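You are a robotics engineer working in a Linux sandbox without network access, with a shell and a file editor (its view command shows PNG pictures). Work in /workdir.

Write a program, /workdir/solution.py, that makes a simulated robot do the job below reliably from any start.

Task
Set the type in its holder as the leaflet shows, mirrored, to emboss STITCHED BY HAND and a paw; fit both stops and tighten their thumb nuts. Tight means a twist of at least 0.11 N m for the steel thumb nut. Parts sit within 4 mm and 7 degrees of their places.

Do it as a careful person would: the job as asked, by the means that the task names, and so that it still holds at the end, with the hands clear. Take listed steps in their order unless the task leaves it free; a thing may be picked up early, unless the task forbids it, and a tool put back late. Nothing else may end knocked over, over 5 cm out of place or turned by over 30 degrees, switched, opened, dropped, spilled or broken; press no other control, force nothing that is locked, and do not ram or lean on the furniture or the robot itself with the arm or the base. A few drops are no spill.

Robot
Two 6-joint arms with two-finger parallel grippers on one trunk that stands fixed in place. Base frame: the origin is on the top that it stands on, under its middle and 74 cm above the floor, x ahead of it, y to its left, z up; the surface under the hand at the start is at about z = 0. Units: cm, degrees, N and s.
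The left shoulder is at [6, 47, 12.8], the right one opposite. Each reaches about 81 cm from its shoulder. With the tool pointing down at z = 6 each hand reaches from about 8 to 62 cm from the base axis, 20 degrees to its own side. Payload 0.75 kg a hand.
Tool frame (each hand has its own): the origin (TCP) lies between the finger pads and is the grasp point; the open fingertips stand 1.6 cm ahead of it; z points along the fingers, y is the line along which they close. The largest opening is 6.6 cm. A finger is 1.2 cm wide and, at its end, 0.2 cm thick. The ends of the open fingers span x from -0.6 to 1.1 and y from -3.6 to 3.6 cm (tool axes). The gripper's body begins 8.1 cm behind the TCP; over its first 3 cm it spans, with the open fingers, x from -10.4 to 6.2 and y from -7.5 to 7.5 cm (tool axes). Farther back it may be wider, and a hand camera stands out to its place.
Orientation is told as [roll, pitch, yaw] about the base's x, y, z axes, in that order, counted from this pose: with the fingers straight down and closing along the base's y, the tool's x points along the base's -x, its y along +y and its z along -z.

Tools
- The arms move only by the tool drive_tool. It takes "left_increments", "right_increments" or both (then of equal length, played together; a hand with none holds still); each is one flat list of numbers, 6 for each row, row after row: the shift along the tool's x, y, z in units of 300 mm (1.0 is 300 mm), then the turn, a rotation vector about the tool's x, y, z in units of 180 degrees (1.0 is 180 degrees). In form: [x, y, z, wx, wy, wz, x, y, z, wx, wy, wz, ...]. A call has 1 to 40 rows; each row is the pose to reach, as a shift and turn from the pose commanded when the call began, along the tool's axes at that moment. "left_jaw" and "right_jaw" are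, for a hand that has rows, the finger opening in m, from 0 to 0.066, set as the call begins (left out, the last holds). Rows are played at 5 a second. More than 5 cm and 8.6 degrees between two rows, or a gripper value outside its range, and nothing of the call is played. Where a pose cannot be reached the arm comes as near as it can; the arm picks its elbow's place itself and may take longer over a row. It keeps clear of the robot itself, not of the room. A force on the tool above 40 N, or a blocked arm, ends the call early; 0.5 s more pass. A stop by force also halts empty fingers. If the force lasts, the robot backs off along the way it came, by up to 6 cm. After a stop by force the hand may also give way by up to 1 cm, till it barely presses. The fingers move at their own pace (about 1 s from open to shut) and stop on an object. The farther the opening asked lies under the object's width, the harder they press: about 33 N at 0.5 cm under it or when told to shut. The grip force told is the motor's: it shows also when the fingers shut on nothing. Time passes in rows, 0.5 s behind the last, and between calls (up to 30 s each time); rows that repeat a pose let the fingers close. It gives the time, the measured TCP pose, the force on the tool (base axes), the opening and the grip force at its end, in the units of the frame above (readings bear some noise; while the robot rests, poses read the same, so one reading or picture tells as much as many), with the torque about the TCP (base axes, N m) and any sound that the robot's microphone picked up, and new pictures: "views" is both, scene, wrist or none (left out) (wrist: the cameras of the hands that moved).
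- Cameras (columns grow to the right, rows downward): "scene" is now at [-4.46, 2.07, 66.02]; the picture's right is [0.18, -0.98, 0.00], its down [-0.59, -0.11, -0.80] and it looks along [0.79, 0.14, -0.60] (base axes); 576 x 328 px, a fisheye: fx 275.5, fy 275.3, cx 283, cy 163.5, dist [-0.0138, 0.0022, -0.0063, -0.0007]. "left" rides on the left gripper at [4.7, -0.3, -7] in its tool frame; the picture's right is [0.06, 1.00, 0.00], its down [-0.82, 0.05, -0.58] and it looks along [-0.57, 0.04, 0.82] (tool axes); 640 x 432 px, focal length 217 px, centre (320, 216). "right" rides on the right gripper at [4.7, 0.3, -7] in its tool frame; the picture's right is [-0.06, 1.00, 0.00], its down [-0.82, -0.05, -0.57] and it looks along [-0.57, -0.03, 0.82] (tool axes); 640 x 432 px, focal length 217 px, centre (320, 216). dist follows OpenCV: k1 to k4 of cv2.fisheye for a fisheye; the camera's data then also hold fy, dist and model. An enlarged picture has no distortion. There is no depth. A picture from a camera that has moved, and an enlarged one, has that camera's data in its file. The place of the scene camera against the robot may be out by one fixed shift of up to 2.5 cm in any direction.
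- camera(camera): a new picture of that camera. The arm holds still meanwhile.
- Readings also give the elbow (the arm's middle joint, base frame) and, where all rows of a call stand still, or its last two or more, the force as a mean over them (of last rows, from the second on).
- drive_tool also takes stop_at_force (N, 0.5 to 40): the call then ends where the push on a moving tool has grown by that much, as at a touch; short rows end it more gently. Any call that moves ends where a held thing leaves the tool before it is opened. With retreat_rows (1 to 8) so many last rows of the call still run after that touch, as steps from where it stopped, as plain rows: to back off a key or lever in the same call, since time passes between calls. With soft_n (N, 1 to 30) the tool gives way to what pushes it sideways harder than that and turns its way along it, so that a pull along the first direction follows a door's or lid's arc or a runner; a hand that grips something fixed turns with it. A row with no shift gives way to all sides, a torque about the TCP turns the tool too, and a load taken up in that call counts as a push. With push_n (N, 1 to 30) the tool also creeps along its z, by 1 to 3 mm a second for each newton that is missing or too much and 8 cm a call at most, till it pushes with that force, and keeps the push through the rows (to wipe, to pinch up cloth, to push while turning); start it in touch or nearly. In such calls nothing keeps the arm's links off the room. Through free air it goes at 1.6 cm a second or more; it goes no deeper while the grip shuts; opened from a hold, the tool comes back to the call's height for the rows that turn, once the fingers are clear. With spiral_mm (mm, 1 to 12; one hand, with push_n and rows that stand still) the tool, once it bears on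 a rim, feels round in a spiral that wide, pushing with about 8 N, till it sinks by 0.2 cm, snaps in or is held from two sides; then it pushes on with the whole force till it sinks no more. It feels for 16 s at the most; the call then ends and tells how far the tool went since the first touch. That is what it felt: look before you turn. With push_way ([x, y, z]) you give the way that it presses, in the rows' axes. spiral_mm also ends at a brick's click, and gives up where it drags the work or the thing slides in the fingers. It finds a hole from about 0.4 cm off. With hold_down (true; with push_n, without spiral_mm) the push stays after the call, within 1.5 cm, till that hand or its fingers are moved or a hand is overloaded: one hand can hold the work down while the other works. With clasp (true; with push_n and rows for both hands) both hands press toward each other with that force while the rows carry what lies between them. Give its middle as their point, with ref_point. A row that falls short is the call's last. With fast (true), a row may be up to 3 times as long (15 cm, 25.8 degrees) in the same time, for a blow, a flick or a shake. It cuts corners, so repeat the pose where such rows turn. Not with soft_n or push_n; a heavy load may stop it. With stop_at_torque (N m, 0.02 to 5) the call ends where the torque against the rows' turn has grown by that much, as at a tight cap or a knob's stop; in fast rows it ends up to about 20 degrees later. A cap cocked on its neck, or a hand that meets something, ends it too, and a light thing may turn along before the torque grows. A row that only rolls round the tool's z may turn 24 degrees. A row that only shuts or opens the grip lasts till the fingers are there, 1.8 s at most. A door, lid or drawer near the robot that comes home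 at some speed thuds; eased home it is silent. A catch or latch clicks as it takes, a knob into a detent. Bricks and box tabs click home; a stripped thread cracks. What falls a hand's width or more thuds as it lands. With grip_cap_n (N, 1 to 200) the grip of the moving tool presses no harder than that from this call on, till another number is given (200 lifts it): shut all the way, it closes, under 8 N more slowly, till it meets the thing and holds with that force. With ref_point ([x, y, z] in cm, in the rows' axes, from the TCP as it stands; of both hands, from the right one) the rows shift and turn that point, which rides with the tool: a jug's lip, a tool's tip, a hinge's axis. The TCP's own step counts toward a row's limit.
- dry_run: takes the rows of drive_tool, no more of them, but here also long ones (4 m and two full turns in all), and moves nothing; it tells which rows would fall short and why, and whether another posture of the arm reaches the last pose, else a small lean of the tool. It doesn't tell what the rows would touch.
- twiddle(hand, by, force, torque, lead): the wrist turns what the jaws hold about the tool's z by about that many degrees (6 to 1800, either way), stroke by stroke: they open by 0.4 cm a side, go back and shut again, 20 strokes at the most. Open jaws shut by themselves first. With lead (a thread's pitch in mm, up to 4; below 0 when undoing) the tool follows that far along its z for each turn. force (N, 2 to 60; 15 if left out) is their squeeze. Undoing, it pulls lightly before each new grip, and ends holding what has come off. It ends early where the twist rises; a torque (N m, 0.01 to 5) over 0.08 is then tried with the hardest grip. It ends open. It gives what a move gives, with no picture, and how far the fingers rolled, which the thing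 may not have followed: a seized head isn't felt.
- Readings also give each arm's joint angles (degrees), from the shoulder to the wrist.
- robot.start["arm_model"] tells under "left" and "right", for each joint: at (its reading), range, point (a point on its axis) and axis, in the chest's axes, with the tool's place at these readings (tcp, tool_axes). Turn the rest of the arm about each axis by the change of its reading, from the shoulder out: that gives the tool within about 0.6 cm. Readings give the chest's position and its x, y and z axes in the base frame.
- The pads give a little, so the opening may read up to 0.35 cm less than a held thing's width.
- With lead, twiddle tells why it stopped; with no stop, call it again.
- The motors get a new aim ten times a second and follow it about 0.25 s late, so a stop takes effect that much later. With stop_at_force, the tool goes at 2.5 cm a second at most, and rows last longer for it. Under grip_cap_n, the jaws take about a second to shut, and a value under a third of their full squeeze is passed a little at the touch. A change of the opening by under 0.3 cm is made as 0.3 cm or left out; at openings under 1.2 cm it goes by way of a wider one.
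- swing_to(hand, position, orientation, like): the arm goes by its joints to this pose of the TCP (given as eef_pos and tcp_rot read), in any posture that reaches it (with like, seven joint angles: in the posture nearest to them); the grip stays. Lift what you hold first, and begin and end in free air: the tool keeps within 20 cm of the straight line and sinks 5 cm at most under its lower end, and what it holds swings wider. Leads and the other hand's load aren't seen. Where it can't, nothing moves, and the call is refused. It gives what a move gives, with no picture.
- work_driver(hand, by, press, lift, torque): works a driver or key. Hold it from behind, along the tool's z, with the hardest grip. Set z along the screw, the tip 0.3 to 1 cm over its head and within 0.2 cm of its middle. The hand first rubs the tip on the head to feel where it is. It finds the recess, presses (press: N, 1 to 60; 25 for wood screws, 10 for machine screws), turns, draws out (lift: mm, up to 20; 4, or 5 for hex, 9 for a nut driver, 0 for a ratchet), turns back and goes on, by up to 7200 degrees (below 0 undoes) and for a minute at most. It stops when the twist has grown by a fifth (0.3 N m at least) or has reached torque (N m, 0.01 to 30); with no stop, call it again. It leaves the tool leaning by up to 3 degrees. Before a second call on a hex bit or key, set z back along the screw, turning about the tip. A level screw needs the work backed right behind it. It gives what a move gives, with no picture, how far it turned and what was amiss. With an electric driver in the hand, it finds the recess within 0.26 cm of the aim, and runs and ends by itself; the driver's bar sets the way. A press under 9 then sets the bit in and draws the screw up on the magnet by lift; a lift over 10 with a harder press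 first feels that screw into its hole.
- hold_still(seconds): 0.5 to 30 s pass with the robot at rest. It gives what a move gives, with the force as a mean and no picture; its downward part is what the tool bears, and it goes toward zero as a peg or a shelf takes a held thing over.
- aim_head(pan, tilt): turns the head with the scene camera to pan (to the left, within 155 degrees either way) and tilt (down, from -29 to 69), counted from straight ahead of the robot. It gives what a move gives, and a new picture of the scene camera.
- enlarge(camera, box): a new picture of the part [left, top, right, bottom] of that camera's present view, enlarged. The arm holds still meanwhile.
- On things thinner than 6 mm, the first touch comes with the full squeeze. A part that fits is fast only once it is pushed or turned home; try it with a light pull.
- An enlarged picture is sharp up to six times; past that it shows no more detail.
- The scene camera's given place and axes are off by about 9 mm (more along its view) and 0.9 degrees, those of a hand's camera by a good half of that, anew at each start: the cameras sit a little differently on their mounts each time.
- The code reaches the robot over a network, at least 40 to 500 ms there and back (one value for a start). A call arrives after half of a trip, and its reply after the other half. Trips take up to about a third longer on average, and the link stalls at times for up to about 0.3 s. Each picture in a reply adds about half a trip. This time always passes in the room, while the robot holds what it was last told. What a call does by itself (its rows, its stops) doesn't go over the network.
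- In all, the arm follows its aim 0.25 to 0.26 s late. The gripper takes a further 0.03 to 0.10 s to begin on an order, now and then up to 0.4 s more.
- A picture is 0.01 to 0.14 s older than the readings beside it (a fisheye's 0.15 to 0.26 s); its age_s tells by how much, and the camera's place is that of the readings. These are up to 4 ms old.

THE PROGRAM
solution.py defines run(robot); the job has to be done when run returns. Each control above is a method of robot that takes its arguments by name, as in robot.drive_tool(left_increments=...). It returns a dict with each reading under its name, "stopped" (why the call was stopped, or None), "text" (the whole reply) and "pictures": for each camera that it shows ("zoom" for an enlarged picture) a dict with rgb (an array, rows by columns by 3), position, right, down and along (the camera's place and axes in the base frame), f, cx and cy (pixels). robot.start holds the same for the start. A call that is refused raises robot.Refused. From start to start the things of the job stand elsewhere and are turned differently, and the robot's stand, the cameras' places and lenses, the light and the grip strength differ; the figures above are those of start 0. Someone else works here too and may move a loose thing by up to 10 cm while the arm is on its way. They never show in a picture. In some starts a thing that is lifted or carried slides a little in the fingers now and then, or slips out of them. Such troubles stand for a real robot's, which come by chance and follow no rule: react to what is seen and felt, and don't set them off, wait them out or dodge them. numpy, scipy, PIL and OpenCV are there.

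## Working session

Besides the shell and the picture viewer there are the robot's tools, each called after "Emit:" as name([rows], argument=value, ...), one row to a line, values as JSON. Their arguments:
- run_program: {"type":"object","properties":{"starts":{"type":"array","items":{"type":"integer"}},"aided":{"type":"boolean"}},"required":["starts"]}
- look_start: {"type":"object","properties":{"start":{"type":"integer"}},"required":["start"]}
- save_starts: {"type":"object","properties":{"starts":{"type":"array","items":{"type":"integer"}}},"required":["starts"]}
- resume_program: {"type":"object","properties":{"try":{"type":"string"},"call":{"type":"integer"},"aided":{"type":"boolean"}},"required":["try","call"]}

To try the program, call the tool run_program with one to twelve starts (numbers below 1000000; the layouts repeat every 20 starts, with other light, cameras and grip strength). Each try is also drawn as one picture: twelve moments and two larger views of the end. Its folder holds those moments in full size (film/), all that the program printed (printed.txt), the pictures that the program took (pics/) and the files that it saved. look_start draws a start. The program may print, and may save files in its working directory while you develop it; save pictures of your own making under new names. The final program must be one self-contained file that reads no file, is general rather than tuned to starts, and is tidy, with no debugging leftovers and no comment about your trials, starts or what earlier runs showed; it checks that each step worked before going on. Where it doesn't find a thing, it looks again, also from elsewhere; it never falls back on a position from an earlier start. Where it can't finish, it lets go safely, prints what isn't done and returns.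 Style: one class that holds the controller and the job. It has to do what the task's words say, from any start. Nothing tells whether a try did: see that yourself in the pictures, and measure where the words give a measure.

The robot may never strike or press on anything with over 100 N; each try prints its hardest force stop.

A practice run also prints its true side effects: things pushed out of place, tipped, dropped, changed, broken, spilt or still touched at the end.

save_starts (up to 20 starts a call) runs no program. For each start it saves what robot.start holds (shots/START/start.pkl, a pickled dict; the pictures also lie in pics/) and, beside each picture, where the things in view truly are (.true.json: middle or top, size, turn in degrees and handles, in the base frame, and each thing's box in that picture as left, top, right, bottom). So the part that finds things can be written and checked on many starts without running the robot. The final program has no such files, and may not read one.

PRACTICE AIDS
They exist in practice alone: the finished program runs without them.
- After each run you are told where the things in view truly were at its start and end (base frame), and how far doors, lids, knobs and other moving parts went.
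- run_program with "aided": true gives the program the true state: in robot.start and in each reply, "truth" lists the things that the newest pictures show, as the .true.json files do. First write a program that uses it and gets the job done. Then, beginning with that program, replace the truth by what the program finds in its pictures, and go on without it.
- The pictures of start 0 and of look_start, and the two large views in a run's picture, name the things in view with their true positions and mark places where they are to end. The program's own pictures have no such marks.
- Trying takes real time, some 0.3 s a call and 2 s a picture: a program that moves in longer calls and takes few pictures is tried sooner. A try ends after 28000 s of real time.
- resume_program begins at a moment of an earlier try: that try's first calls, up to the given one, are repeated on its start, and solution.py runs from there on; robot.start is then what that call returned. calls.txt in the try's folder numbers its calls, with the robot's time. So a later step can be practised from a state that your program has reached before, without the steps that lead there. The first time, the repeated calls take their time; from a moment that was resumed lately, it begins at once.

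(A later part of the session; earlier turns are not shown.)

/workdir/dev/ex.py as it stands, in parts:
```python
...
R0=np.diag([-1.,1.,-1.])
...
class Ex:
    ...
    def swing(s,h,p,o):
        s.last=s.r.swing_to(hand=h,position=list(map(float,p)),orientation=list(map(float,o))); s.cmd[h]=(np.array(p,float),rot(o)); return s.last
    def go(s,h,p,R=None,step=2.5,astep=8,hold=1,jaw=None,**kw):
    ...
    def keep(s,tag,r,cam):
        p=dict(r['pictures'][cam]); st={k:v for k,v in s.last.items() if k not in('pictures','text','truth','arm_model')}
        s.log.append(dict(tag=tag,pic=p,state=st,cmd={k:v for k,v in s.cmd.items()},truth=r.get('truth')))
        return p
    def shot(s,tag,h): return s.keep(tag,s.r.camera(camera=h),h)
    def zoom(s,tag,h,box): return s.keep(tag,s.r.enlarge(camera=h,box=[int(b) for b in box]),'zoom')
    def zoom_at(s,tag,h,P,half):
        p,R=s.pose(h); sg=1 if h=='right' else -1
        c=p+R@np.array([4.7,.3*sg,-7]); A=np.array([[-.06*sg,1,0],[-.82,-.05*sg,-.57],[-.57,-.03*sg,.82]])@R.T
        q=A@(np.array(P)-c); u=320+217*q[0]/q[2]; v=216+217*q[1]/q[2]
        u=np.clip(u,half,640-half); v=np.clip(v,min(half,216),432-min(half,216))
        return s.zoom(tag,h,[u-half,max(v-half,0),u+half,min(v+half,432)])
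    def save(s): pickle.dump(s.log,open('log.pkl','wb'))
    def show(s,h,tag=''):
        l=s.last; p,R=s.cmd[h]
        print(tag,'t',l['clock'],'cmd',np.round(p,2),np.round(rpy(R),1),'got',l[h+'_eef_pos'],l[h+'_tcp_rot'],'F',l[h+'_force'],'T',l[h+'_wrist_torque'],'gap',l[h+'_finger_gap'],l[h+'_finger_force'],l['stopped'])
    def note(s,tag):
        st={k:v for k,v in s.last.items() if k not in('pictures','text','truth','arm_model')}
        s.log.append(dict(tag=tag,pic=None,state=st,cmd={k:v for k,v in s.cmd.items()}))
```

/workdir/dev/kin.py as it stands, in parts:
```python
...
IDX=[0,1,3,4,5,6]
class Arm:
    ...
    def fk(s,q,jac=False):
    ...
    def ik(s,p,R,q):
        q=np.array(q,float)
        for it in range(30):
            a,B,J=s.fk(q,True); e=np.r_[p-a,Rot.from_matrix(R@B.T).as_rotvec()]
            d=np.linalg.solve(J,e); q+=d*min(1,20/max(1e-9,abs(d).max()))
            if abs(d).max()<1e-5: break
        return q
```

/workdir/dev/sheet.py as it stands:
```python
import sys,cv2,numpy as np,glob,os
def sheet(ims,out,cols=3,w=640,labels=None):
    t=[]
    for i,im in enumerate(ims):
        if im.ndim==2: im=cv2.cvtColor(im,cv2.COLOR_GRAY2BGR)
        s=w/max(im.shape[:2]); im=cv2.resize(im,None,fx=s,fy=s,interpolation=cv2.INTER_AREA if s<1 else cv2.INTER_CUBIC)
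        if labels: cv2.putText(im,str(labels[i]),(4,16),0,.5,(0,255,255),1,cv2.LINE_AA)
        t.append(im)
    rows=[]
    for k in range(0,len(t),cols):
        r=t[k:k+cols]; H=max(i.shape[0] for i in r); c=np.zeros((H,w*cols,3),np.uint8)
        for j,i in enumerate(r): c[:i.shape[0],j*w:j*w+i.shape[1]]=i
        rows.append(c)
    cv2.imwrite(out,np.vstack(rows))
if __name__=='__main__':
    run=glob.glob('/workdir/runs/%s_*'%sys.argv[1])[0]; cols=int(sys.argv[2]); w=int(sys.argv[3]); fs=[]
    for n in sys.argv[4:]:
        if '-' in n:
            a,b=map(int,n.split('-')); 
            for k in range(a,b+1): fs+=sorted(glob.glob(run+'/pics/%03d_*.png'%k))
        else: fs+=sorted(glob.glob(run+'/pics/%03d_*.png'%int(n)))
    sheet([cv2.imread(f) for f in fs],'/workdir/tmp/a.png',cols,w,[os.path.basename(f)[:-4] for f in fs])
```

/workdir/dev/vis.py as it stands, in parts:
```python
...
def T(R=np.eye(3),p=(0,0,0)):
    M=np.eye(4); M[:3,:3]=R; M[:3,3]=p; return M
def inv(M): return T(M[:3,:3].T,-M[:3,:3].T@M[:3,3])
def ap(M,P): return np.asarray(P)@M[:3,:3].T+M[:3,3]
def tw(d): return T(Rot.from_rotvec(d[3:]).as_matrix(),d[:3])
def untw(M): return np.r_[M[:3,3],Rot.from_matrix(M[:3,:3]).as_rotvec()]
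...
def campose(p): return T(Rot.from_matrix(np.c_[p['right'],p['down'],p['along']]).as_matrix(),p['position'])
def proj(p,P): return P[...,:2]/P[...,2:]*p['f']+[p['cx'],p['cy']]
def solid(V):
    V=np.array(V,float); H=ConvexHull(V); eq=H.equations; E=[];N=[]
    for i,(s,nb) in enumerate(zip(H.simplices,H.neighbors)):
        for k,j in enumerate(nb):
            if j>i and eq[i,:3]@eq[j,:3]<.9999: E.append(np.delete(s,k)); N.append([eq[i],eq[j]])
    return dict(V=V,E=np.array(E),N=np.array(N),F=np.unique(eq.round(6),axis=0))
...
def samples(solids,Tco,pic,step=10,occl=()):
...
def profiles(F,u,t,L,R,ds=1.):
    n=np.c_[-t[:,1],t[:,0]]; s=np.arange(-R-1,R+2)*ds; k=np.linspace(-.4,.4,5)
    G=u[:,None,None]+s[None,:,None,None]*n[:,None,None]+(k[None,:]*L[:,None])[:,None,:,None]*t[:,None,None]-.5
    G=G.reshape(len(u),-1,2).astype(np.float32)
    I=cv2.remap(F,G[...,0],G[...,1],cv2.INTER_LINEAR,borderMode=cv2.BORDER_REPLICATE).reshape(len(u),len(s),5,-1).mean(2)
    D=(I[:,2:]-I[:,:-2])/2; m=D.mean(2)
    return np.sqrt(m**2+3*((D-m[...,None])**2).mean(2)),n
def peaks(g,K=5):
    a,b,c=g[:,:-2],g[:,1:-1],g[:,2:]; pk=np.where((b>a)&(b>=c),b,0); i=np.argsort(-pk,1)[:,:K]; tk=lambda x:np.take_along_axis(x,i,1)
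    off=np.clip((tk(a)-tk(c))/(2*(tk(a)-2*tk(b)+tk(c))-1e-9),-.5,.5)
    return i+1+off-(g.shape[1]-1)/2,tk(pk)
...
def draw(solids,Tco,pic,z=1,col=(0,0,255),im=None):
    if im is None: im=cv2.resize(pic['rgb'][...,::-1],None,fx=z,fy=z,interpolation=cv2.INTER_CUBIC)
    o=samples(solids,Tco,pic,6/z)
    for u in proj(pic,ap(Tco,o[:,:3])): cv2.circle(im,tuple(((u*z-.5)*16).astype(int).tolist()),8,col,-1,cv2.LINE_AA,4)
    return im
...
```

```bash
cd /workdir
cat > solution.py <<'E'
import sys; sys.path.insert(0,'/workdir/dev')
from ex import *
def run(robot):
    e=Ex(robot)
    pickle.dump(robot.start['arm_model'],open('arm.pkl','wb'))
    for h,sg in (('right',-1),('left',1)):
        e.swing(h,[17,18*sg,10],[0,0,0])
        for j in (6.6,5,3.5,2,0):
            e.go(h,[17,18*sg,10],jaw=j,hold=5); e.shot(h+' f',h); e.zoom(h+' z',h,[220,150,420,285])
        e.go(h,[17,18*sg,20],jaw=3)
        e.swing(h,[25,35*sg,25],[0,0,0])
    h='right'
    for o in ([0,-75,90],[-75,0,0]):
        try:
            e.swing(h,[22,-2,35],o if o[0]==0 else [75,0,0]); e.show(h)
        except robot.Refused as x: print(x); continue
        r=robot.aim_head(pan=-15,tilt=45); e.keep('s',r,'scene'); e.zoom('sz','scene',[183,64,383,264])
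    e.save()
E
```

```text
(no output)
```

Emit:
run_program(starts=[4,1,2], aided=true)

```text
start 4: the program ran to its end; ended at 39 s after 42 calls; force stops 0; side effects: none; picture: runs/007_start4/film.png
truly, at the start (base frame, cm): type holder middle [32.5, -2.0, 1.4], turned -90.0 degrees; letter s block middle [27.3, -29.7, 2.0], turned -82.0 degrees; letter t block middle [26.8, 24.8, 2.0], turned 121.0 degrees; letter i block middle [38.7, -30.7, 2.0], turned 125.0 degrees; letter t block middle [29.9, 33.8, 2.0], turned -83.0 degrees; letter c block middle [27.8, 29.6, 2.0], turned 91.0 degrees; letter h block middle [37.7, -36.4, 2.0], turned -79.0 degrees; letter e block middle [44.6, 21.1, 2.0], turned -177.0 degrees; letter d block middle [30.2, -25.1, 2.0], turned 126.0 degrees; letter b block middle [47.0, -27.9, 0.7], turned 168.0 degrees; letter y block middle [35.1, 24.6, 2.0], turned -98.0 degrees; space block middle [43.8, 17.1, 1.7], turned -32.0 degrees; letter h block middle [29.0, -41.0, 2.0], turned -14.0 degrees; letter a block middle [37.5, -20.5, 2.0], turned -134.0 degrees; letter n block middle [30.4, 13.0, 2.0], turned 109.0 degrees; letter d block middle [36.0, -40.2, 2.0], turned 154.0 degrees
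truly, at the end (base frame, cm): type holder middle [32.5, -2.0, 1.4], turned -90.0 degrees; letter s block middle [27.3, -29.7, 2.0], turned -82.0 degrees; letter t block middle [26.8, 24.8, 2.0], turned 121.0 degrees; letter i block middle [38.7, -30.7, 2.0], turned 125.0 degrees; letter t block middle [29.9, 33.8, 2.0], turned -83.0 degrees; letter c block middle [27.8, 29.6, 2.0], turned 91.0 degrees; letter h block middle [37.7, -36.4, 2.0], turned -79.0 degrees; letter e block middle [44.6, 21.1, 2.0], turned -177.0 degrees; letter d block middle [30.2, -25.1, 2.0], turned 126.0 degrees; letter b block middle [47.0, -27.9, 0.7], turned 168.0 degrees; letter y block middle [35.1, 24.6, 2.0], turned -98.0 degrees; space block middle [43.8, 17.1, 1.7], turned -32.0 degrees; letter h block middle [29.0, -41.0, 2.0], turned -14.0 degrees; letter a block middle [37.5, -20.5, 2.0], turned -134.0 degrees; letter n block middle [30.4, 13.0, 2.0], turned 109.0 degrees; letter d block middle [36.0, -40.2, 2.0], turned 154.0 degrees
 t 34.3 cmd [22. -2. 35.] [  0. -75.  90.] got [22.01, -2.2, 34.23] [1.4, -74.0, 88.6] F [-3.4, -7.5, -2.0] T [-0.12, -0.01, 0.2] gap 3.01 0.0 None
 t 37.5 cmd [22. -2. 35.] [75.  0.  0.] got [22.01, -2.06, 34.33] [74.2, 0.0, 0.1] F [-2.9, -6.6, -3.1] T [0.03, 0.07, 0.12] gap 3.01 0.1 None

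start 1: the program ran to its end; ended at 38 s after 42 calls; force stops 0; side effects: none; picture: runs/007_start1/film.png
truly, at the start (base frame, cm): type holder middle [34.5, 7.9, 1.4], turned -177.0 degrees; letter s block middle [42.8, -25.6, 2.0], turned -51.0 degrees; letter t block middle [30.2, 35.2, 2.0], turned -87.0 degrees; letter i block middle [42.9, -17.3, 2.0], turned 84.0 degrees; letter t block middle [31.5, 44.0, 0.8], turned -17.0 degrees; letter c block middle [36.2, 36.7, 2.0], turned -153.0 degrees; letter h block middle [47.3, -38.5, 0.8], turned 7.0 degrees; letter e block middle [27.7, 29.8, 2.0], turned 107.0 degrees; letter d block middle [29.2, -36.9, 2.0], turned -6.0 degrees; letter b block middle [31.4, -9.5, 0.7], turned -166.0 degrees; letter y block middle [34.2, 18.0, 2.0], turned 146.0 degrees; space block middle [47.5, 35.5, 0.4], turned -130.0 degrees; letter h block middle [32.6, -31.7, 2.0], turned 62.0 degrees; letter a block middle [30.1, -19.4, 2.0], turned -165.0 degrees; letter n block middle [27.1, 17.7, 2.0], turned 124.0 degrees; letter d block middle [26.0, -15.2, 2.0], turned -16.0 degrees
truly, at the end (base frame, cm): type holder middle [34.5, 7.9, 1.4], turned -177.0 degrees; letter s block middle [42.8, -25.6, 2.0], turned -51.0 degrees; letter t block middle [30.2, 35.2, 2.0], turned -87.0 degrees; letter i block middle [42.9, -17.3, 2.0], turned 84.0 degrees; letter t block middle [31.5, 44.0, 0.8], turned -17.0 degrees; letter c block middle [36.2, 36.7, 2.0], turned -153.0 degrees; letter h block middle [47.3, -38.5, 0.8], turned 7.0 degrees; letter e block middle [27.7, 29.8, 2.0], turned 107.0 degrees; letter d block middle [29.2, -36.9, 2.0], turned -6.0 degrees; letter b block middle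 [31.4, -9.5, 0.7], turned -166.0 degrees; letter y block middle [34.2, 18.0, 2.0], turned 146.0 degrees; space block middle [47.5, 35.5, 0.4], turned -130.0 degrees; letter h block middle [32.6, -31.7, 2.0], turned 62.0 degrees; letter a block middle [30.1, -19.4, 2.0], turned -165.0 degrees; letter n block middle [27.1, 17.7, 2.0], turned 124.0 degrees; letter d block middle [26.0, -15.2, 2.0], turned -16.0 degrees
 t 33.7 cmd [22. -2. 35.] [  0. -75.  90.] got [22.04, -2.17, 34.33] [0.8, -74.2, 89.2] F [-2.4, -7.0, -1.5] T [-0.06, -0.02, 0.25] gap 3.0 0.0 None
 t 37.0 cmd [22. -2. 35.] [75.  0.  0.] got [21.97, -2.06, 34.32] [74.2, 0.1, 0.2] F [-2.1, -6.2, -3.0] T [-0.01, 0.01, 0.26] gap 3.0 0.1 None

start 2: the program ran to its end; ended at 55 s after 42 calls; force stops 0; side effects: none; picture: runs/007_start2/film.png
truly, at the start (base frame, cm): type holder middle [31.1, 3.1, 1.4], turned 9.0 degrees; letter s block middle [47.0, -20.5, 1.0], turned 77.0 degrees; letter t block middle [48.5, 21.8, 1.0], turned 109.0 degrees; letter i block middle [33.8, -40.8, 2.0], turned -102.0 degrees; letter t block middle [39.2, 25.9, 2.0], turned 42.0 degrees; letter c block middle [30.7, 32.0, 2.0], turned -28.0 degrees; letter h block middle [31.2, -18.0, 2.0], turned 127.0 degrees; letter e block middle [30.6, 15.1, 2.0], turned 98.0 degrees; letter d block middle [43.9, -39.9, 2.0], turned -77.0 degrees; letter b block middle [40.2, -29.2, 2.0], turned -85.0 degrees; letter y block middle [44.5, 27.0, 2.0], turned -55.0 degrees; space block middle [27.2, 25.4, 1.7], turned -93.0 degrees; letter h block middle [44.4, -24.8, 2.0], turned 26.0 degrees; letter a block middle [30.1, -27.1, 2.0], turned 68.0 degrees; letter n block middle [45.0, 11.3, 2.0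], turned 98.0 degrees; letter d block middle [36.1, -22.9, 2.0], turned 80.0 degrees
truly, at the end (base frame, cm): type holder middle [31.1, 3.1, 1.4], turned 9.0 degrees; letter t block middle [48.5, 21.8, 1.0], turned 109.0 degrees; letter i block middle [33.8, -40.8, 2.0], turned -102.0 degrees; letter t block middle [39.2, 25.9, 2.0], turned 42.0 degrees; letter c block middle [30.7, 32.0, 2.0], turned -28.0 degrees; letter h block middle [31.2, -18.0, 2.0], turned 127.0 degrees; letter e block middle [30.6, 15.1, 2.0], turned 98.0 degrees; letter d block middle [43.9, -39.9, 2.0], turned -77.0 degrees; letter b block middle [40.2, -29.2, 2.0], turned -85.0 degrees; letter y block middle [44.5, 27.0, 2.0], turned -55.0 degrees; space block middle [27.2, 25.4, 1.7], turned -93.0 degrees; letter h block middle [44.4, -24.8, 2.0], turned 26.0 degrees; letter a block middle [30.1, -27.1, 2.0], turned 68.0 degrees; letter n block middle [45.0, 11.3, 2.0], turned 98.0 degrees; letter d block middle [36.1, -22.9, 2.0], turned 80.0 degrees; paw block middle [26.7, 19.5, 2.0], turned -156.0 degrees
 t 48.1 cmd [22. -2. 35.] [  0. -75.  90.] got [22.0, -2.26, 34.14] [1.9, -73.8, 88.2] F [-2.7, -8.2, -2.5] T [-0.14, 0.04, 0.28] gap 3.0 0.0 None
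 t 52.7 cmd [22. -2. 35.] [75.  0.  0.] got [21.98, -2.14, 34.24] [73.9, 0.1, 0.1] F [-2.7, -6.4, -3.8] T [0.01, 0.14, 0.26] gap 3.0 0.0 None
```

```bash
cd /workdir; ls runs; ls runs/007*/pics/*.png | xargs -n1 basename | tr '\n' ' '; python3 dev/sheet.py 007 3 640 3 4 12 13 15 16 38-50
```

```text
002_start1
003_start4
004_start4
005_start4
006_start4
007_start1
007_start2
007_start4
000_left.png 000_right.png 000_scene.png 003_right.png 004_zoom.png 007_right.png 008_zoom.png 010_right.png 011_zoom.png 013_right.png 014_zoom.png 017_right.png 018_zoom.png 024_left.png 025_zoom.png 027_left.png 028_zoom.png 031_left.png 032_zoom.png 034_left.png 035_zoom.png 037_left.png 038_zoom.png 043_scene.png 044_zoom.png 046_scene.png 047_zoom.png 000_left.png 000_right.png 000_scene.png 003_right.png 004_zoom.png 007_right.png 008_zoom.png 010_right.png 011_zoom.png 014_right.png 015_zoom.png 017_right.png 018_zoom.png 025_left.png 026_zoom.png 028_left.png 029_zoom.png 032_left.png 033_zoom.png 035_left.png 036_zoom.png 039_left.png 040_zoom.png 045_scene.png 046_zoom.png 048_scene.png 049_zoom.png 000_left.png 000_right.png 000_scene.png 003_right.png 004_zoom.png 007_right.png 008_zoom.png 010_right.png 011_zoom.png 013_right.png 014_zoom.png 017_right.png 018_zoom.png 024_left.png 025_zoom.png 027_left.png 028_zoom.png 031_left.png 032_zoom.png 034_left.png 035_zoom.png 037_left.png 038_zoom.png 043_scene.png 044_zoom.png 046_scene.png 047_zoom.png 
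```

View /workdir/tmp/a.png

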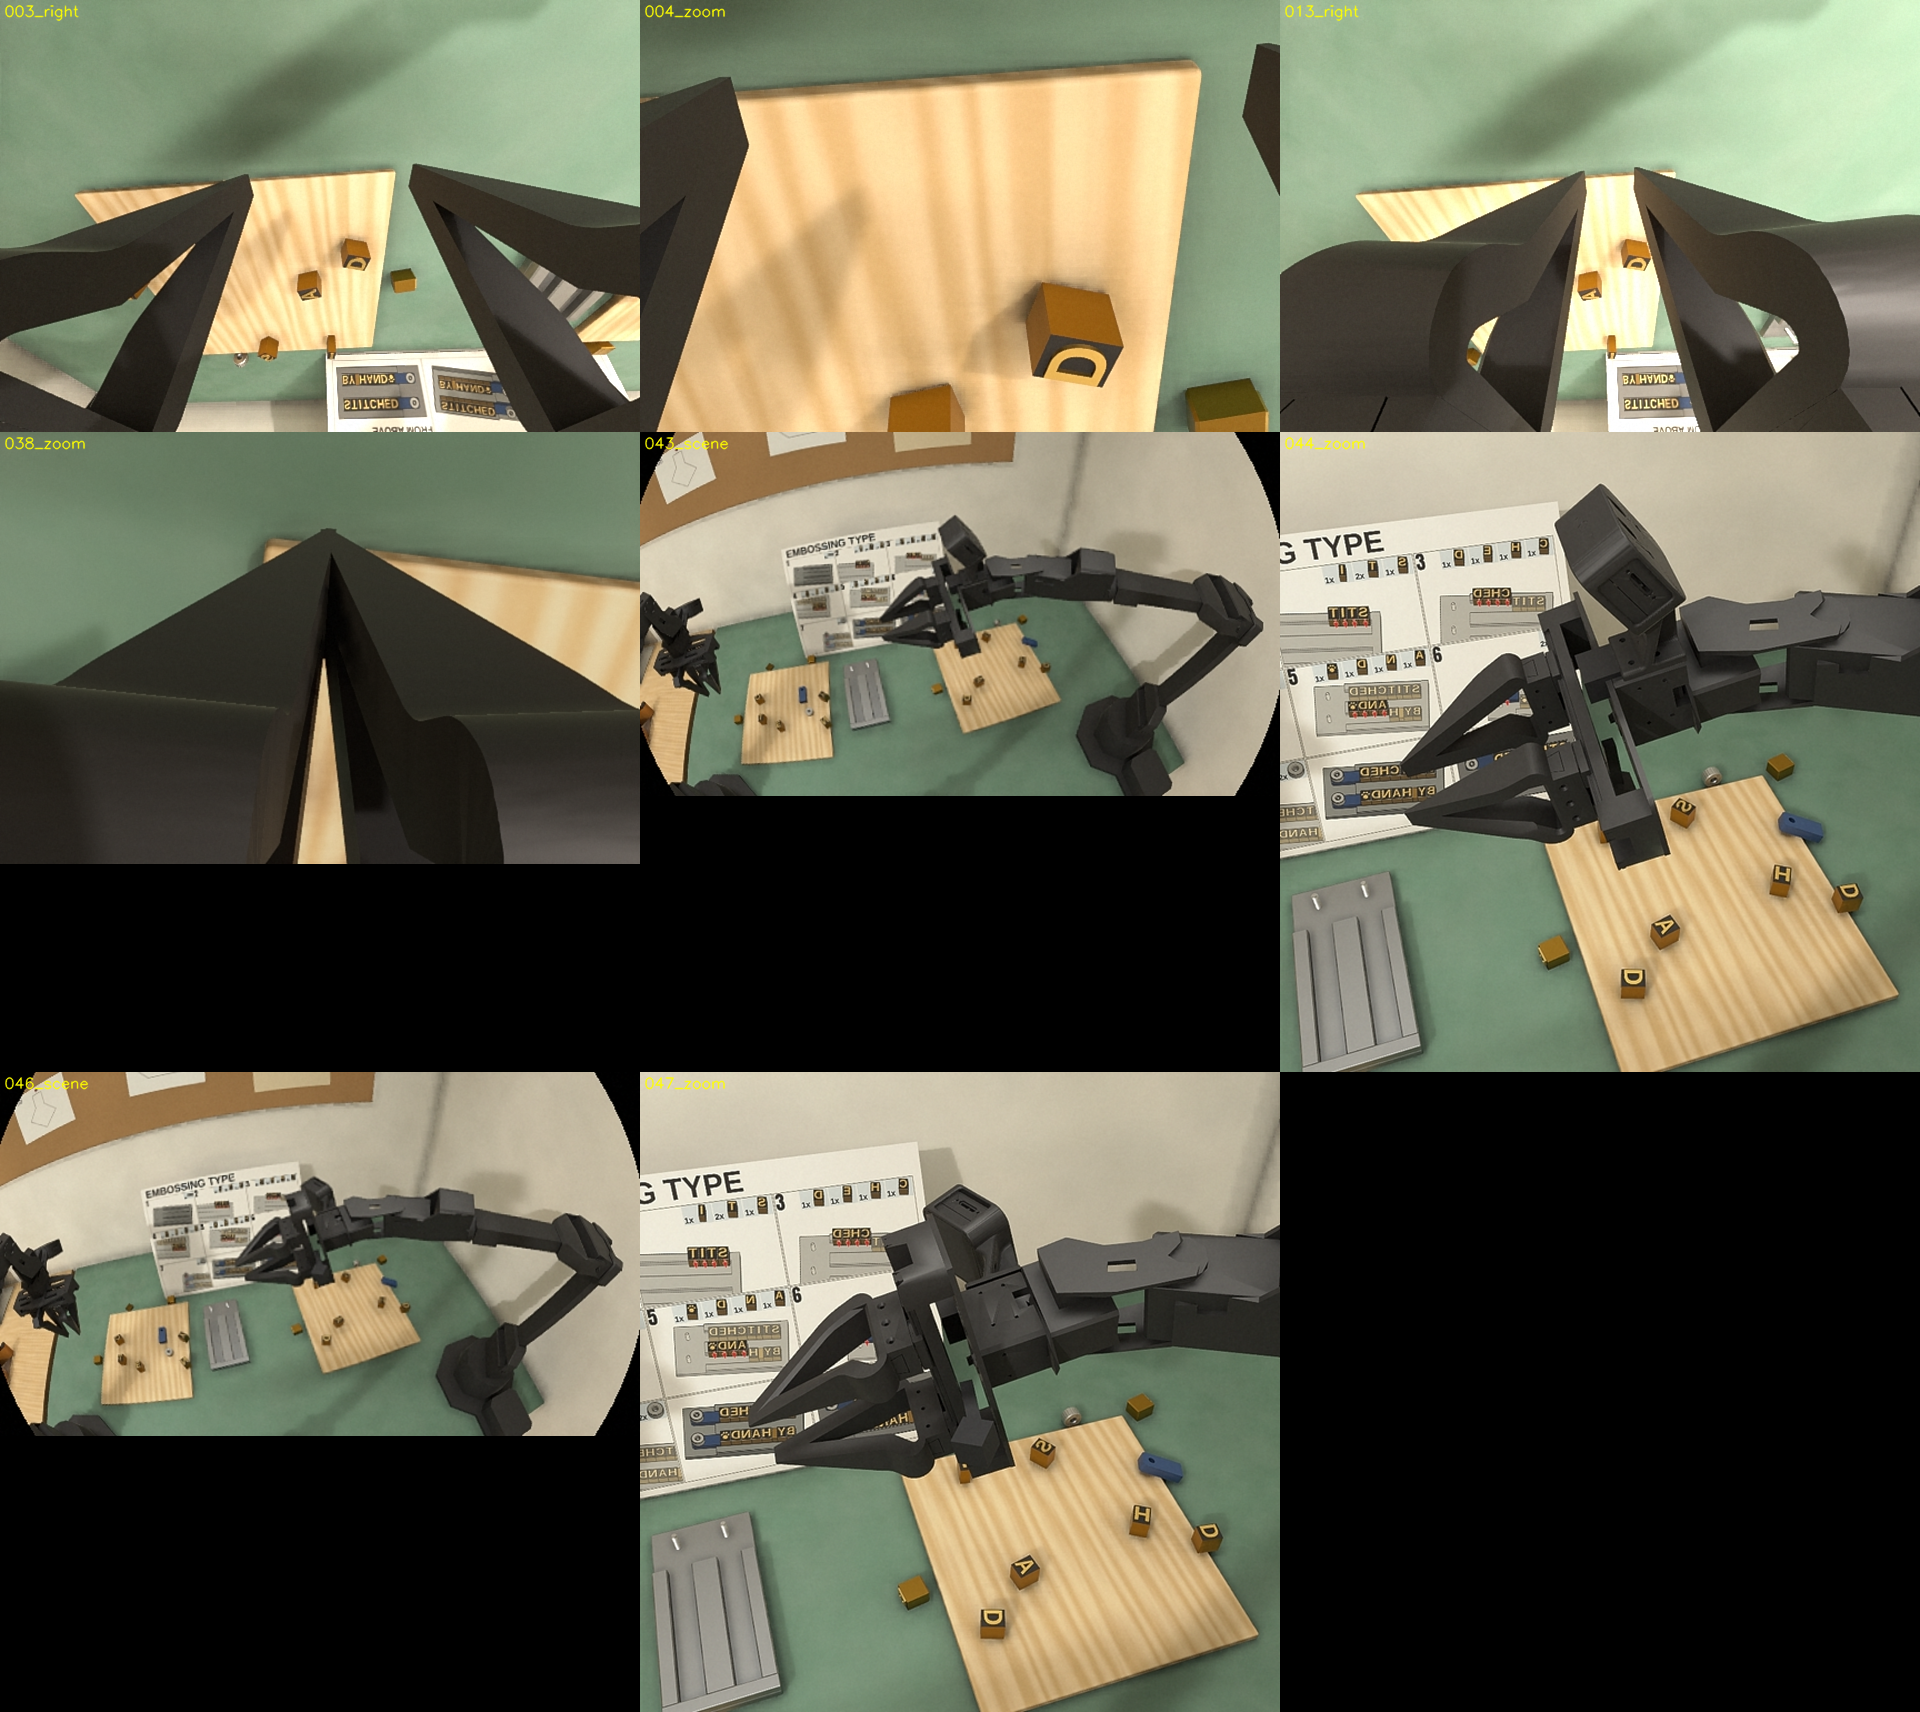

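```bash
cd /workdir; sed -i "s#run=glob.glob('/workdir/runs/%s_\*'%sys.argv\[1\])\[0\]#run=sorted(glob.glob('/workdir/runs/%s*'%sys.argv[1]))[0]#" dev/sheet.py; cat > dev/ba_finger.py <<'E'
import sys,pickle,time; sys.path.insert(0,'dev')
from vis import *; from kin import *; from sheet import sheet
from scipy.optimize import least_squares
np.set_printoptions(precision=2,suppress=True,linewidth=200)
cams=[]
for s in (4,1,2):
    L=pickle.load(open(f'runs/007_start{s}/log.pkl','rb'))
    for h in ('right','left'):
        G=[(l['pic'],l['state'][h+'_finger_gap']) for l in L if l['tag'].startswith(h)]
        l=[l for l in L if l['tag'].startswith(h)][0]
        X=inv(T(rot(l['state'][h+'_tcp_rot']),l['state'][h+'_eef_pos']))@campose(l['pic']); cams.append([inv(X),G,X]); print(s,h,l['pic']['f'],untw(X)*[1,1,1,57.3,57.3,57.3],[g[1] for g in G[::2]])
g=dict(xa=-.35,xb=.85,t=.2,sa=.2,sb=.2,so=.45,si=.02,y0=0.,sao=.2,sbo=.2)
def fv(g,gap,H=3.):
    out=[]
    for sg in (-1,1):
        y=gap/2+g['y0']
        V=[(x,y+d,1.6) for x in (g['xa'],g['xb']) for d in (0,g['t'])]+[(x,y+g['si']*H,1.6-H) for x in (g['xa']-g['sa']*H,g['xb']+g['sb']*H)]+[(x,y+g['t']+g['so']*H,1.6-H) for x in (g['xa']-g['sa']*H,g['xb']+g['sb']*H)]
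        out.append(np.array(V)*[1,sg,1])
    return out
del g['sao'],g['sbo']
def sil(S,Tc,p,step):
    o=samples(S,Tc,p,step); c=inv(Tc)[:3,3]
    k=np.array([((S[int(a)]['N'][int(b),:,:3]@c+S[int(a)]['N'][int(b),:,3])>0).sum()==1 for a,b in o[:,6:8]])&(o[:,2]>-1.2); return o[k]
def corr(p,gap,Tc,R):
    S=[solid(v) for v in fv(g,gap)]; o=sil(S,Tc,p,8); u=proj(p,ap(Tc,o[:,:3])); t=proj(p,ap(Tc,o[:,:3]+.01*o[:,3:6]))-u; t/=np.linalg.norm(t,axis=1)[:,None]
    F=cv2.GaussianBlur(np.minimum(p['rgb'].max(2),130).astype(np.float32)/100,(0,0),1)
    gg,n=profiles(F,u,t,np.maximum(o[:,8],3),R); s,a=peaks(gg); w=a**2/(a**2+.08**2)*np.exp(-s*s/2/(R/2)**2); j=w.argmax(1); k=w.max(1)>.1
    E=np.array([S[int(a)]['E'][int(b)] for a,b in o[:,6:8]])+8*o[:,6:7].astype(int)
    return E[k],o[k,9],(u+s[np.arange(len(j)),j][:,None]*n)[k],n[k],np.sqrt(w.max(1)[k])
keys=list(g)
for it,R in enumerate((30,20,14,10,6,4,3,2,2)):
    obs=[(ci,p,gap)+corr(p,gap,c[0],int(R*p['f']/217)+2) for ci,c in enumerate(cams) for p,gap in c[1] if gap>.5 and (it>2 or p['f']<400)]
    def res(x):
        g_=dict(zip(keys,x)); Ts=[c[0]@tw(x[len(keys)+6*i:][:6]) for i,c in enumerate(cams)]; r=[]
        for ci,p,gap,E,t,uv,n,w in obs:
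            V=np.vstack(fv(g_,gap)); P=V[E[:,0]]+t[:,None]*(V[E[:,1]]-V[E[:,0]]); r.append(((proj(p,ap(Ts[ci],P))-uv)*n).sum(1)*w)
        pr=[untw(Tc@c[2])/np.r_[[.4]*3,[.008]*3] for Tc,c in zip(Ts,cams)]
        return np.r_[np.concatenate(r),np.ravel(pr)*.7,(g_['xb']-g_['xa']-1.2)*20,(g_['xb']+g_['xa']-.5)*20]
    s=least_squares(res,np.r_[[g[k] for k in keys],np.zeros(36)],loss='soft_l1',f_scale=1.,max_nfev=15,x_scale='jac')
    g=dict(zip(keys,s.x))
    for i,c in enumerate(cams): c[0]=c[0]@tw(s.x[len(keys)+6*i:][:6])
    print({k:round(float(v),3) for k,v in g.items()},np.median(abs(s.fun)))
for c in cams: print(untw(inv(c[2])@inv(c[0]))*[1,1,1,57.3,57.3,57.3])
ims=[draw([solid(v) for v in fv(g,c[1][k][1])],c[0],c[1][k][0]) for c in (cams[0],cams[3]) for k in (0,3,7)]
sheet(ims,'tmp/a.png',3,640)
E
python3 dev/ba_finger.py
```

```text
4 right 216.7 [  4.8    0.33  -7.02 -26.91 -28.46  90.26] [6.6, 4.99, 3.5, 2.01, 0.0]
4 left 216.7 [  4.83  -0.38  -7.16 -28.11 -26.4   83.69] [6.6, 4.99, 3.5, 2.01, 0.0]
1 right 216.7 [  4.71   0.19  -7.03 -26.85 -28.47  90.24] [6.59, 5.0, 3.5, 1.99, 0.0]
1 left 216.7 [  4.65  -0.3   -7.11 -28.06 -26.39  83.62] [6.59, 5.0, 3.5, 1.99, 0.0]
2 right 216.7 [  4.65   0.37  -7.02 -26.83 -28.49  90.23] [6.61, 5.01, 3.5, 1.99, 0.0]
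2 left 216.7 [  4.76  -0.19  -7.13 -28.1  -26.35  83.7 ] [6.61, 5.01, 3.5, 1.99, 0.0]
{'xa': -0.256, 'xb': 0.845, 't': 0.13, 'sa': 0.273, 'sb': 0.199, 'so': 0.432, 'si': 0.077, 'y0': 0.074} 0.36858326168687927
{'xa': -0.246, 'xb': 0.746, 't': 0.156, 'sa': 0.39, 'sb': 0.203, 'so': 0.427, 'si': 0.113, 'y0': 0.021} 0.17805226635754096
{'xa': -0.245, 'xb': 0.744, 't': 0.139, 'sa': 0.377, 'sb': 0.201, 'so': 0.432, 'si': 0.104, 'y0': 0.02} 0.1468893060801818
{'xa': -0.251, 'xb': 0.751, 't': 0.158, 'sa': 0.365, 'sb': 0.187, 'so': 0.465, 'si': 0.101, 'y0': -0.003} 0.2888153822721208
{'xa': -0.251, 'xb': 0.751, 't': 0.156, 'sa': 0.361, 'sb': 0.187, 'so': 0.47, 'si': 0.1, 'y0': -0.003} 0.2677270407124509
{'xa': -0.251, 'xb': 0.751, 't': 0.157, 'sa': 0.362, 'sb': 0.187, 'so': 0.47, 'si': 0.1, 'y0': -0.003} 0.26922692600967957
{'xa': -0.251, 'xb': 0.751, 't': 0.157, 'sa': 0.363, 'sb': 0.187, 'so': 0.469, 'si': 0.101, 'y0': -0.003} 0.26823973384974636
{'xa': -0.251, 'xb': 0.751, 't': 0.157, 'sa': 0.363, 'sb': 0.187, 'so': 0.469, 'si': 0.101, 'y0': -0.002} 0.26746310397798684
{'xa': -0.251, 'xb': 0.751, 't': 0.157, 'sa': 0.363, 'sb': 0.187, 'so': 0.468, 'si': 0.101, 'y0': -0.002} 0.26568032273502784
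[ 0.07 -0.17 -0.62  0.13 -0.12  0.35]
[ 0.63 -0.03 -0.44 -0.21  0.37 -0.01]
[-0.25  0.14  0.67 -0.22 -0.48  0.2 ]
[-0.19 -0.1  -0.91  0.05  0.57  0.23]
[-0.1   0.45  0.14 -0.32 -0.3  -0.04]
[ 0.   -0.23  1.36  0.15 -0.08 -0.26]
```

View /workdir/tmp/a.png

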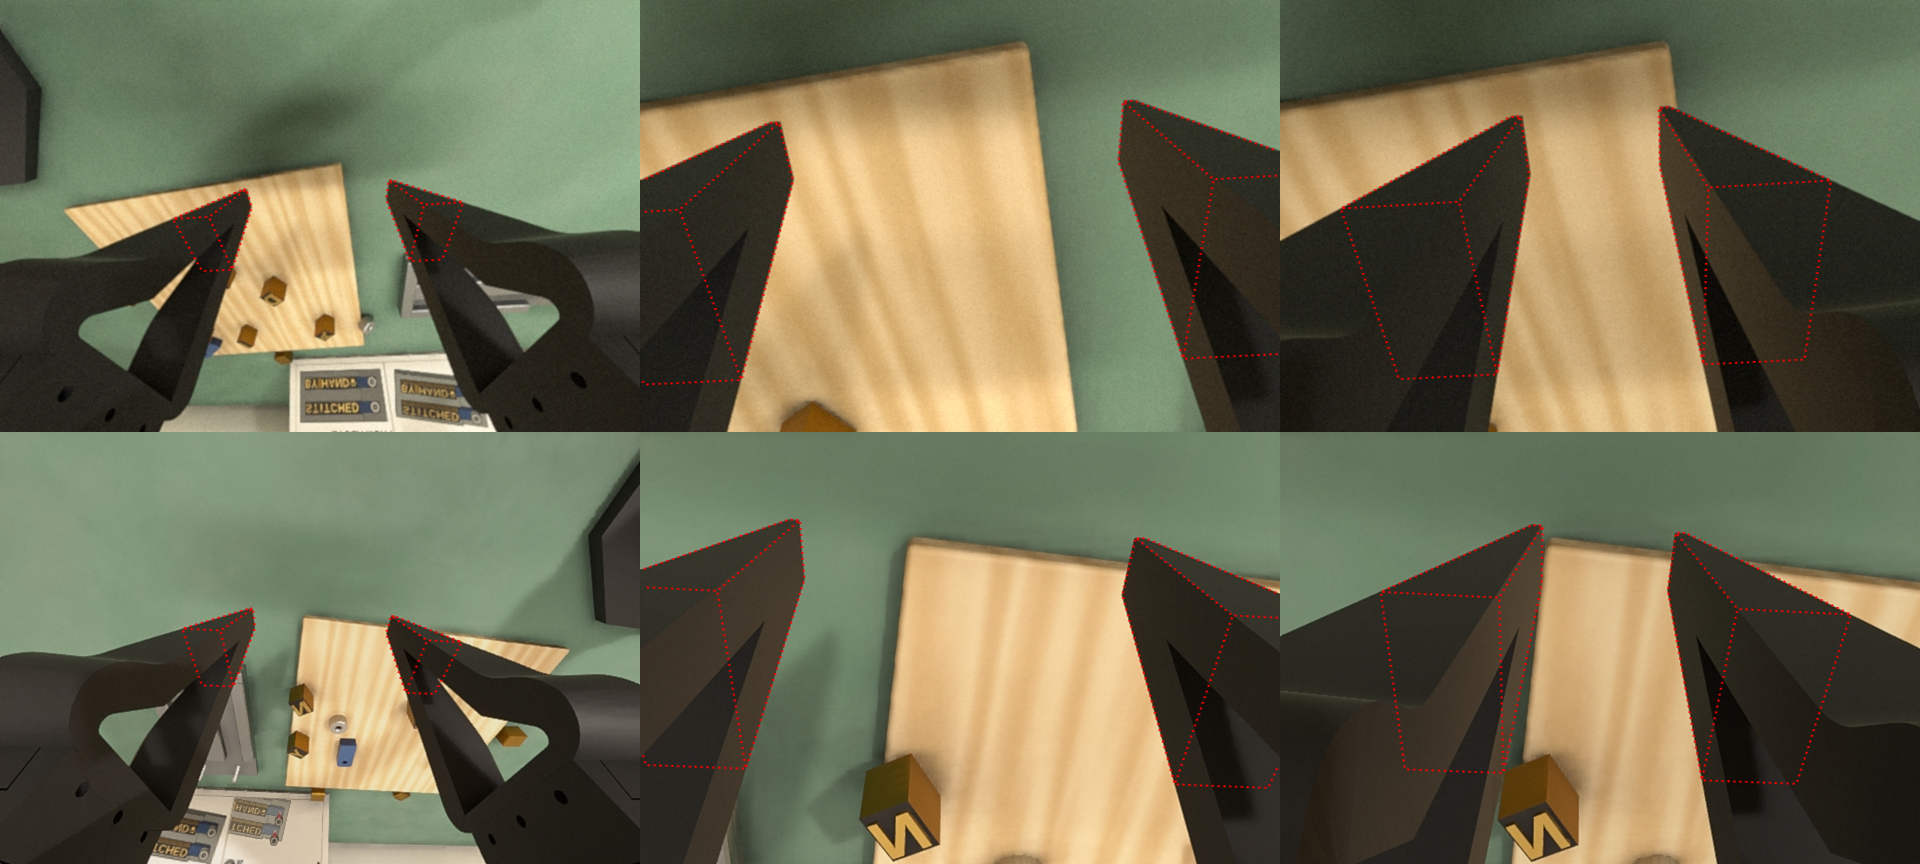

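```bash
cd /workdir
python3 - <<'E'
import json
for s in (2,6):
    d=json.load(open(f'/workdir/shots/{s}/pics/000_scene.true.json'))
E
cat > solution.py <<'E'
import sys; sys.path.insert(0,'/workdir/dev')
from ex import *
from kin import Arm, IDX
def run(robot):
    e=Ex(robot); M=robot.start['arm_model']
    pickle.dump(M,open('arm.pkl','wb'))
    tr=robot.start['truth']; H=tr[0]['centre']
    things=[(t['name'],t['centre'],t['yaw'],t['tilt']) for t in tr[1:]]
    if abs(H[0]-31.1)<.05: things+=[('paw block',[26.7,19.5,2],-156,0)]
    else: things=[t for t in things if t[0][7] in 'sbhn' or t[0]=='space block']+[('stop',[30.6,18.7,1.3],-59,0),('stop',[42.4,-37.7,1.3],135,0),('nut',[39.6,18.1,1.4],0,0),('paw block',[47,26.4,.8],110,90)]
    for h,o,sg in (('right','left',-1),('left','right',1)):
        e.swing(o,[25,-35*sg,25],[0,0,0]); e.swing(h,[30,28*sg,14],[0,0,0])
        for n,c,yaw,tilt in things:
            if c[1]*sg<0: continue
            for k,(dx,dy) in enumerate(((3,0),(-1.5,0),(1.5,4*sg)) if (n in('stop','nut','space block') or tilt or n[7] in 'hn') else ((3,0),)):
                e.go(h,[min(c[0]+dx,46 if abs(c[1])<26 else 55),c[1]+dy,8.5],[0,0,0]); p=e.zoom_at((n,c,yaw,tilt,h,k),h,c,56)
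        A=Arm(M[h])
        for P in ([15,15,12],[22,30,12],[30,40,12],[45,35,12],[40,15,12],[30,10,12],[20,0,12],[32,-4,12],[30,20,25]):
            P=np.array(P)*[1,sg,1]; e.go(h,P,[0,0,0],step=4)
            q=A.ik(P,R0,np.array(e.last[h+'_joint angles'])[IDX]); d=np.array([1.5,-3,2.5,2,2,2])
            for s in (1,0,-1,0):
                e.go(h,*A.fk(q+s*d),step=1.5,hold=1); e.note((h,'band',s))
        e.go(h,[30,25*sg,20],[0,0,0])
    e.save()
E
```

```text
(no output)
```

Emit:
run_program(starts=[4,2], aided=true)

```text
start 4: the program ran to its end; ended at 175 s after 152 calls; force stops 0; side effects: none; picture: runs/008_start4/film.png
truly, at the start (base frame, cm): type holder middle [32.5, -2.0, 1.4], turned -90.0 degrees; letter s block middle [27.3, -29.7, 2.0], turned -82.0 degrees; letter t block middle [26.8, 24.8, 2.0], turned 121.0 degrees; letter i block middle [38.7, -30.7, 2.0], turned 125.0 degrees; letter t block middle [29.9, 33.8, 2.0], turned -83.0 degrees; letter c block middle [27.8, 29.6, 2.0], turned 91.0 degrees; letter h block middle [37.7, -36.4, 2.0], turned -79.0 degrees; letter e block middle [44.6, 21.1, 2.0], turned -177.0 degrees; letter d block middle [30.2, -25.1, 2.0], turned 126.0 degrees; letter b block middle [47.0, -27.9, 0.7], turned 168.0 degrees; letter y block middle [35.1, 24.6, 2.0], turned -98.0 degrees; space block middle [43.8, 17.1, 1.7], turned -32.0 degrees; letter h block middle [29.0, -41.0, 2.0], turned -14.0 degrees; letter a block middle [37.5, -20.5, 2.0], turned -134.0 degrees; letter n block middle [30.4, 13.0, 2.0], turned 109.0 degrees; letter d block middle [36.0, -40.2, 2.0], turned 154.0 degrees
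truly, at the end (base frame, cm): type holder middle [32.5, -2.0, 1.4], turned -90.0 degrees; letter s block middle [27.3, -29.7, 2.0], turned -82.0 degrees; letter t block middle [26.8, 24.8, 2.0], turned 121.0 degrees; letter i block middle [38.7, -30.7, 2.0], turned 125.0 degrees; letter t block middle [29.9, 33.8, 2.0], turned -83.0 degrees; letter c block middle [27.8, 29.6, 2.0], turned 91.0 degrees; letter h block middle [32.8, -28.2, 2.0], turned -81.0 degrees; letter e block middle [44.6, 21.1, 2.0], turned -177.0 degrees; letter d block middle [30.2, -25.1, 2.0], turned 126.0 degrees; letter b block middle [47.0, -27.9, 0.7], turned 168.0 degrees; letter y block middle [35.1, 24.6, 2.0], turned -98.0 degrees; space block middle [43.8, 17.1, 1.7], turned -32.0 degrees; letter h block middle [29.0, -41.0, 2.0], turned -14.0 degrees; letter a block middle [37.5, -20.5, 2.0], turned -134.0 degrees; letter n block middle [30.4, 13.0, 2.0], turned 109.0 degrees; letter d block middle [36.0, -40.2, 2.0], turned 154.0 degrees

start 2: the program ran to its end; ended at 230 s after 152 calls; force stops 0; side effects: none; picture: runs/008_start2/film.png
truly, at the start (base frame, cm): type holder middle [31.1, 3.1, 1.4], turned 9.0 degrees; letter s block middle [47.0, -20.5, 1.0], turned 77.0 degrees; letter t block middle [48.5, 21.8, 1.0], turned 109.0 degrees; letter i block middle [33.8, -40.8, 2.0], turned -102.0 degrees; letter t block middle [39.2, 25.9, 2.0], turned 42.0 degrees; letter c block middle [30.7, 32.0, 2.0], turned -28.0 degrees; letter h block middle [31.2, -18.0, 2.0], turned 127.0 degrees; letter e block middle [30.6, 15.1, 2.0], turned 98.0 degrees; letter d block middle [43.9, -39.9, 2.0], turned -77.0 degrees; letter b block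 middle [40.2, -29.2, 2.0], turned -85.0 degrees; letter y block middle [44.5, 27.0, 2.0], turned -55.0 degrees; space block middle [27.2, 25.4, 1.7], turned -93.0 degrees; letter h block middle [44.4, -24.8, 2.0], turned 26.0 degrees; letter a block middle [30.1, -27.1, 2.0], turned 68.0 degrees; letter n block middle [45.0, 11.3, 2.0], turned 98.0 degrees; letter d block middle [36.1, -22.9, 2.0], turned 80.0 degrees
truly, at the end (base frame, cm): type holder middle [31.1, 3.1, 1.4], turned 9.0 degrees; letter s block middle [47.0, -20.5, 1.0], turned 77.0 degrees; letter t block middle [48.5, 21.8, 1.0], turned 109.0 degrees; letter i block middle [33.8, -40.8, 2.0], turned -102.0 degrees; letter t block middle [39.2, 25.9, 2.0], turned 42.0 degrees; letter c block middle [30.7, 32.0, 2.0], turned -28.0 degrees; letter h block middle [31.2, -18.0, 2.0], turned 127.0 degrees; letter e block middle [30.6, 15.1, 2.0], turned 98.0 degrees; letter d block middle [43.9, -39.9, 2.0], turned -77.0 degrees; letter b block middle [40.2, -29.2, 2.0], turned -85.0 degrees; letter y block middle [44.5, 27.0, 2.0], turned -55.0 degrees; space block middle [27.2, 25.4, 1.7], turned -93.0 degrees; letter h block middle [44.4, -24.8, 2.0], turned 26.0 degrees; letter a block middle [30.1, -27.1, 2.0], turned 68.0 degrees; letter n block middle [45.0, 11.3, 2.0], turned 98.0 degrees; letter d block middle [36.1, -22.9, 2.0], turned 80.0 degrees
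```

```bash
cd /workdir; python3 - <<'E'
import sys,pickle; sys.path.insert(0,'dev')
from sheet import *
for s in (4,2):
    L=[l for l in pickle.load(open(f'runs/008_start{s}/log.pkl','rb')) if l['pic'] is not None]
    sheet([l['pic']['rgb'][...,::-1].copy() for l in L],f'tmp/a{s}.png',6,320,['%d %s'%(i,l['tag'][0]) for i,l in enumerate(L)])
E
```

```text
(no output)
```

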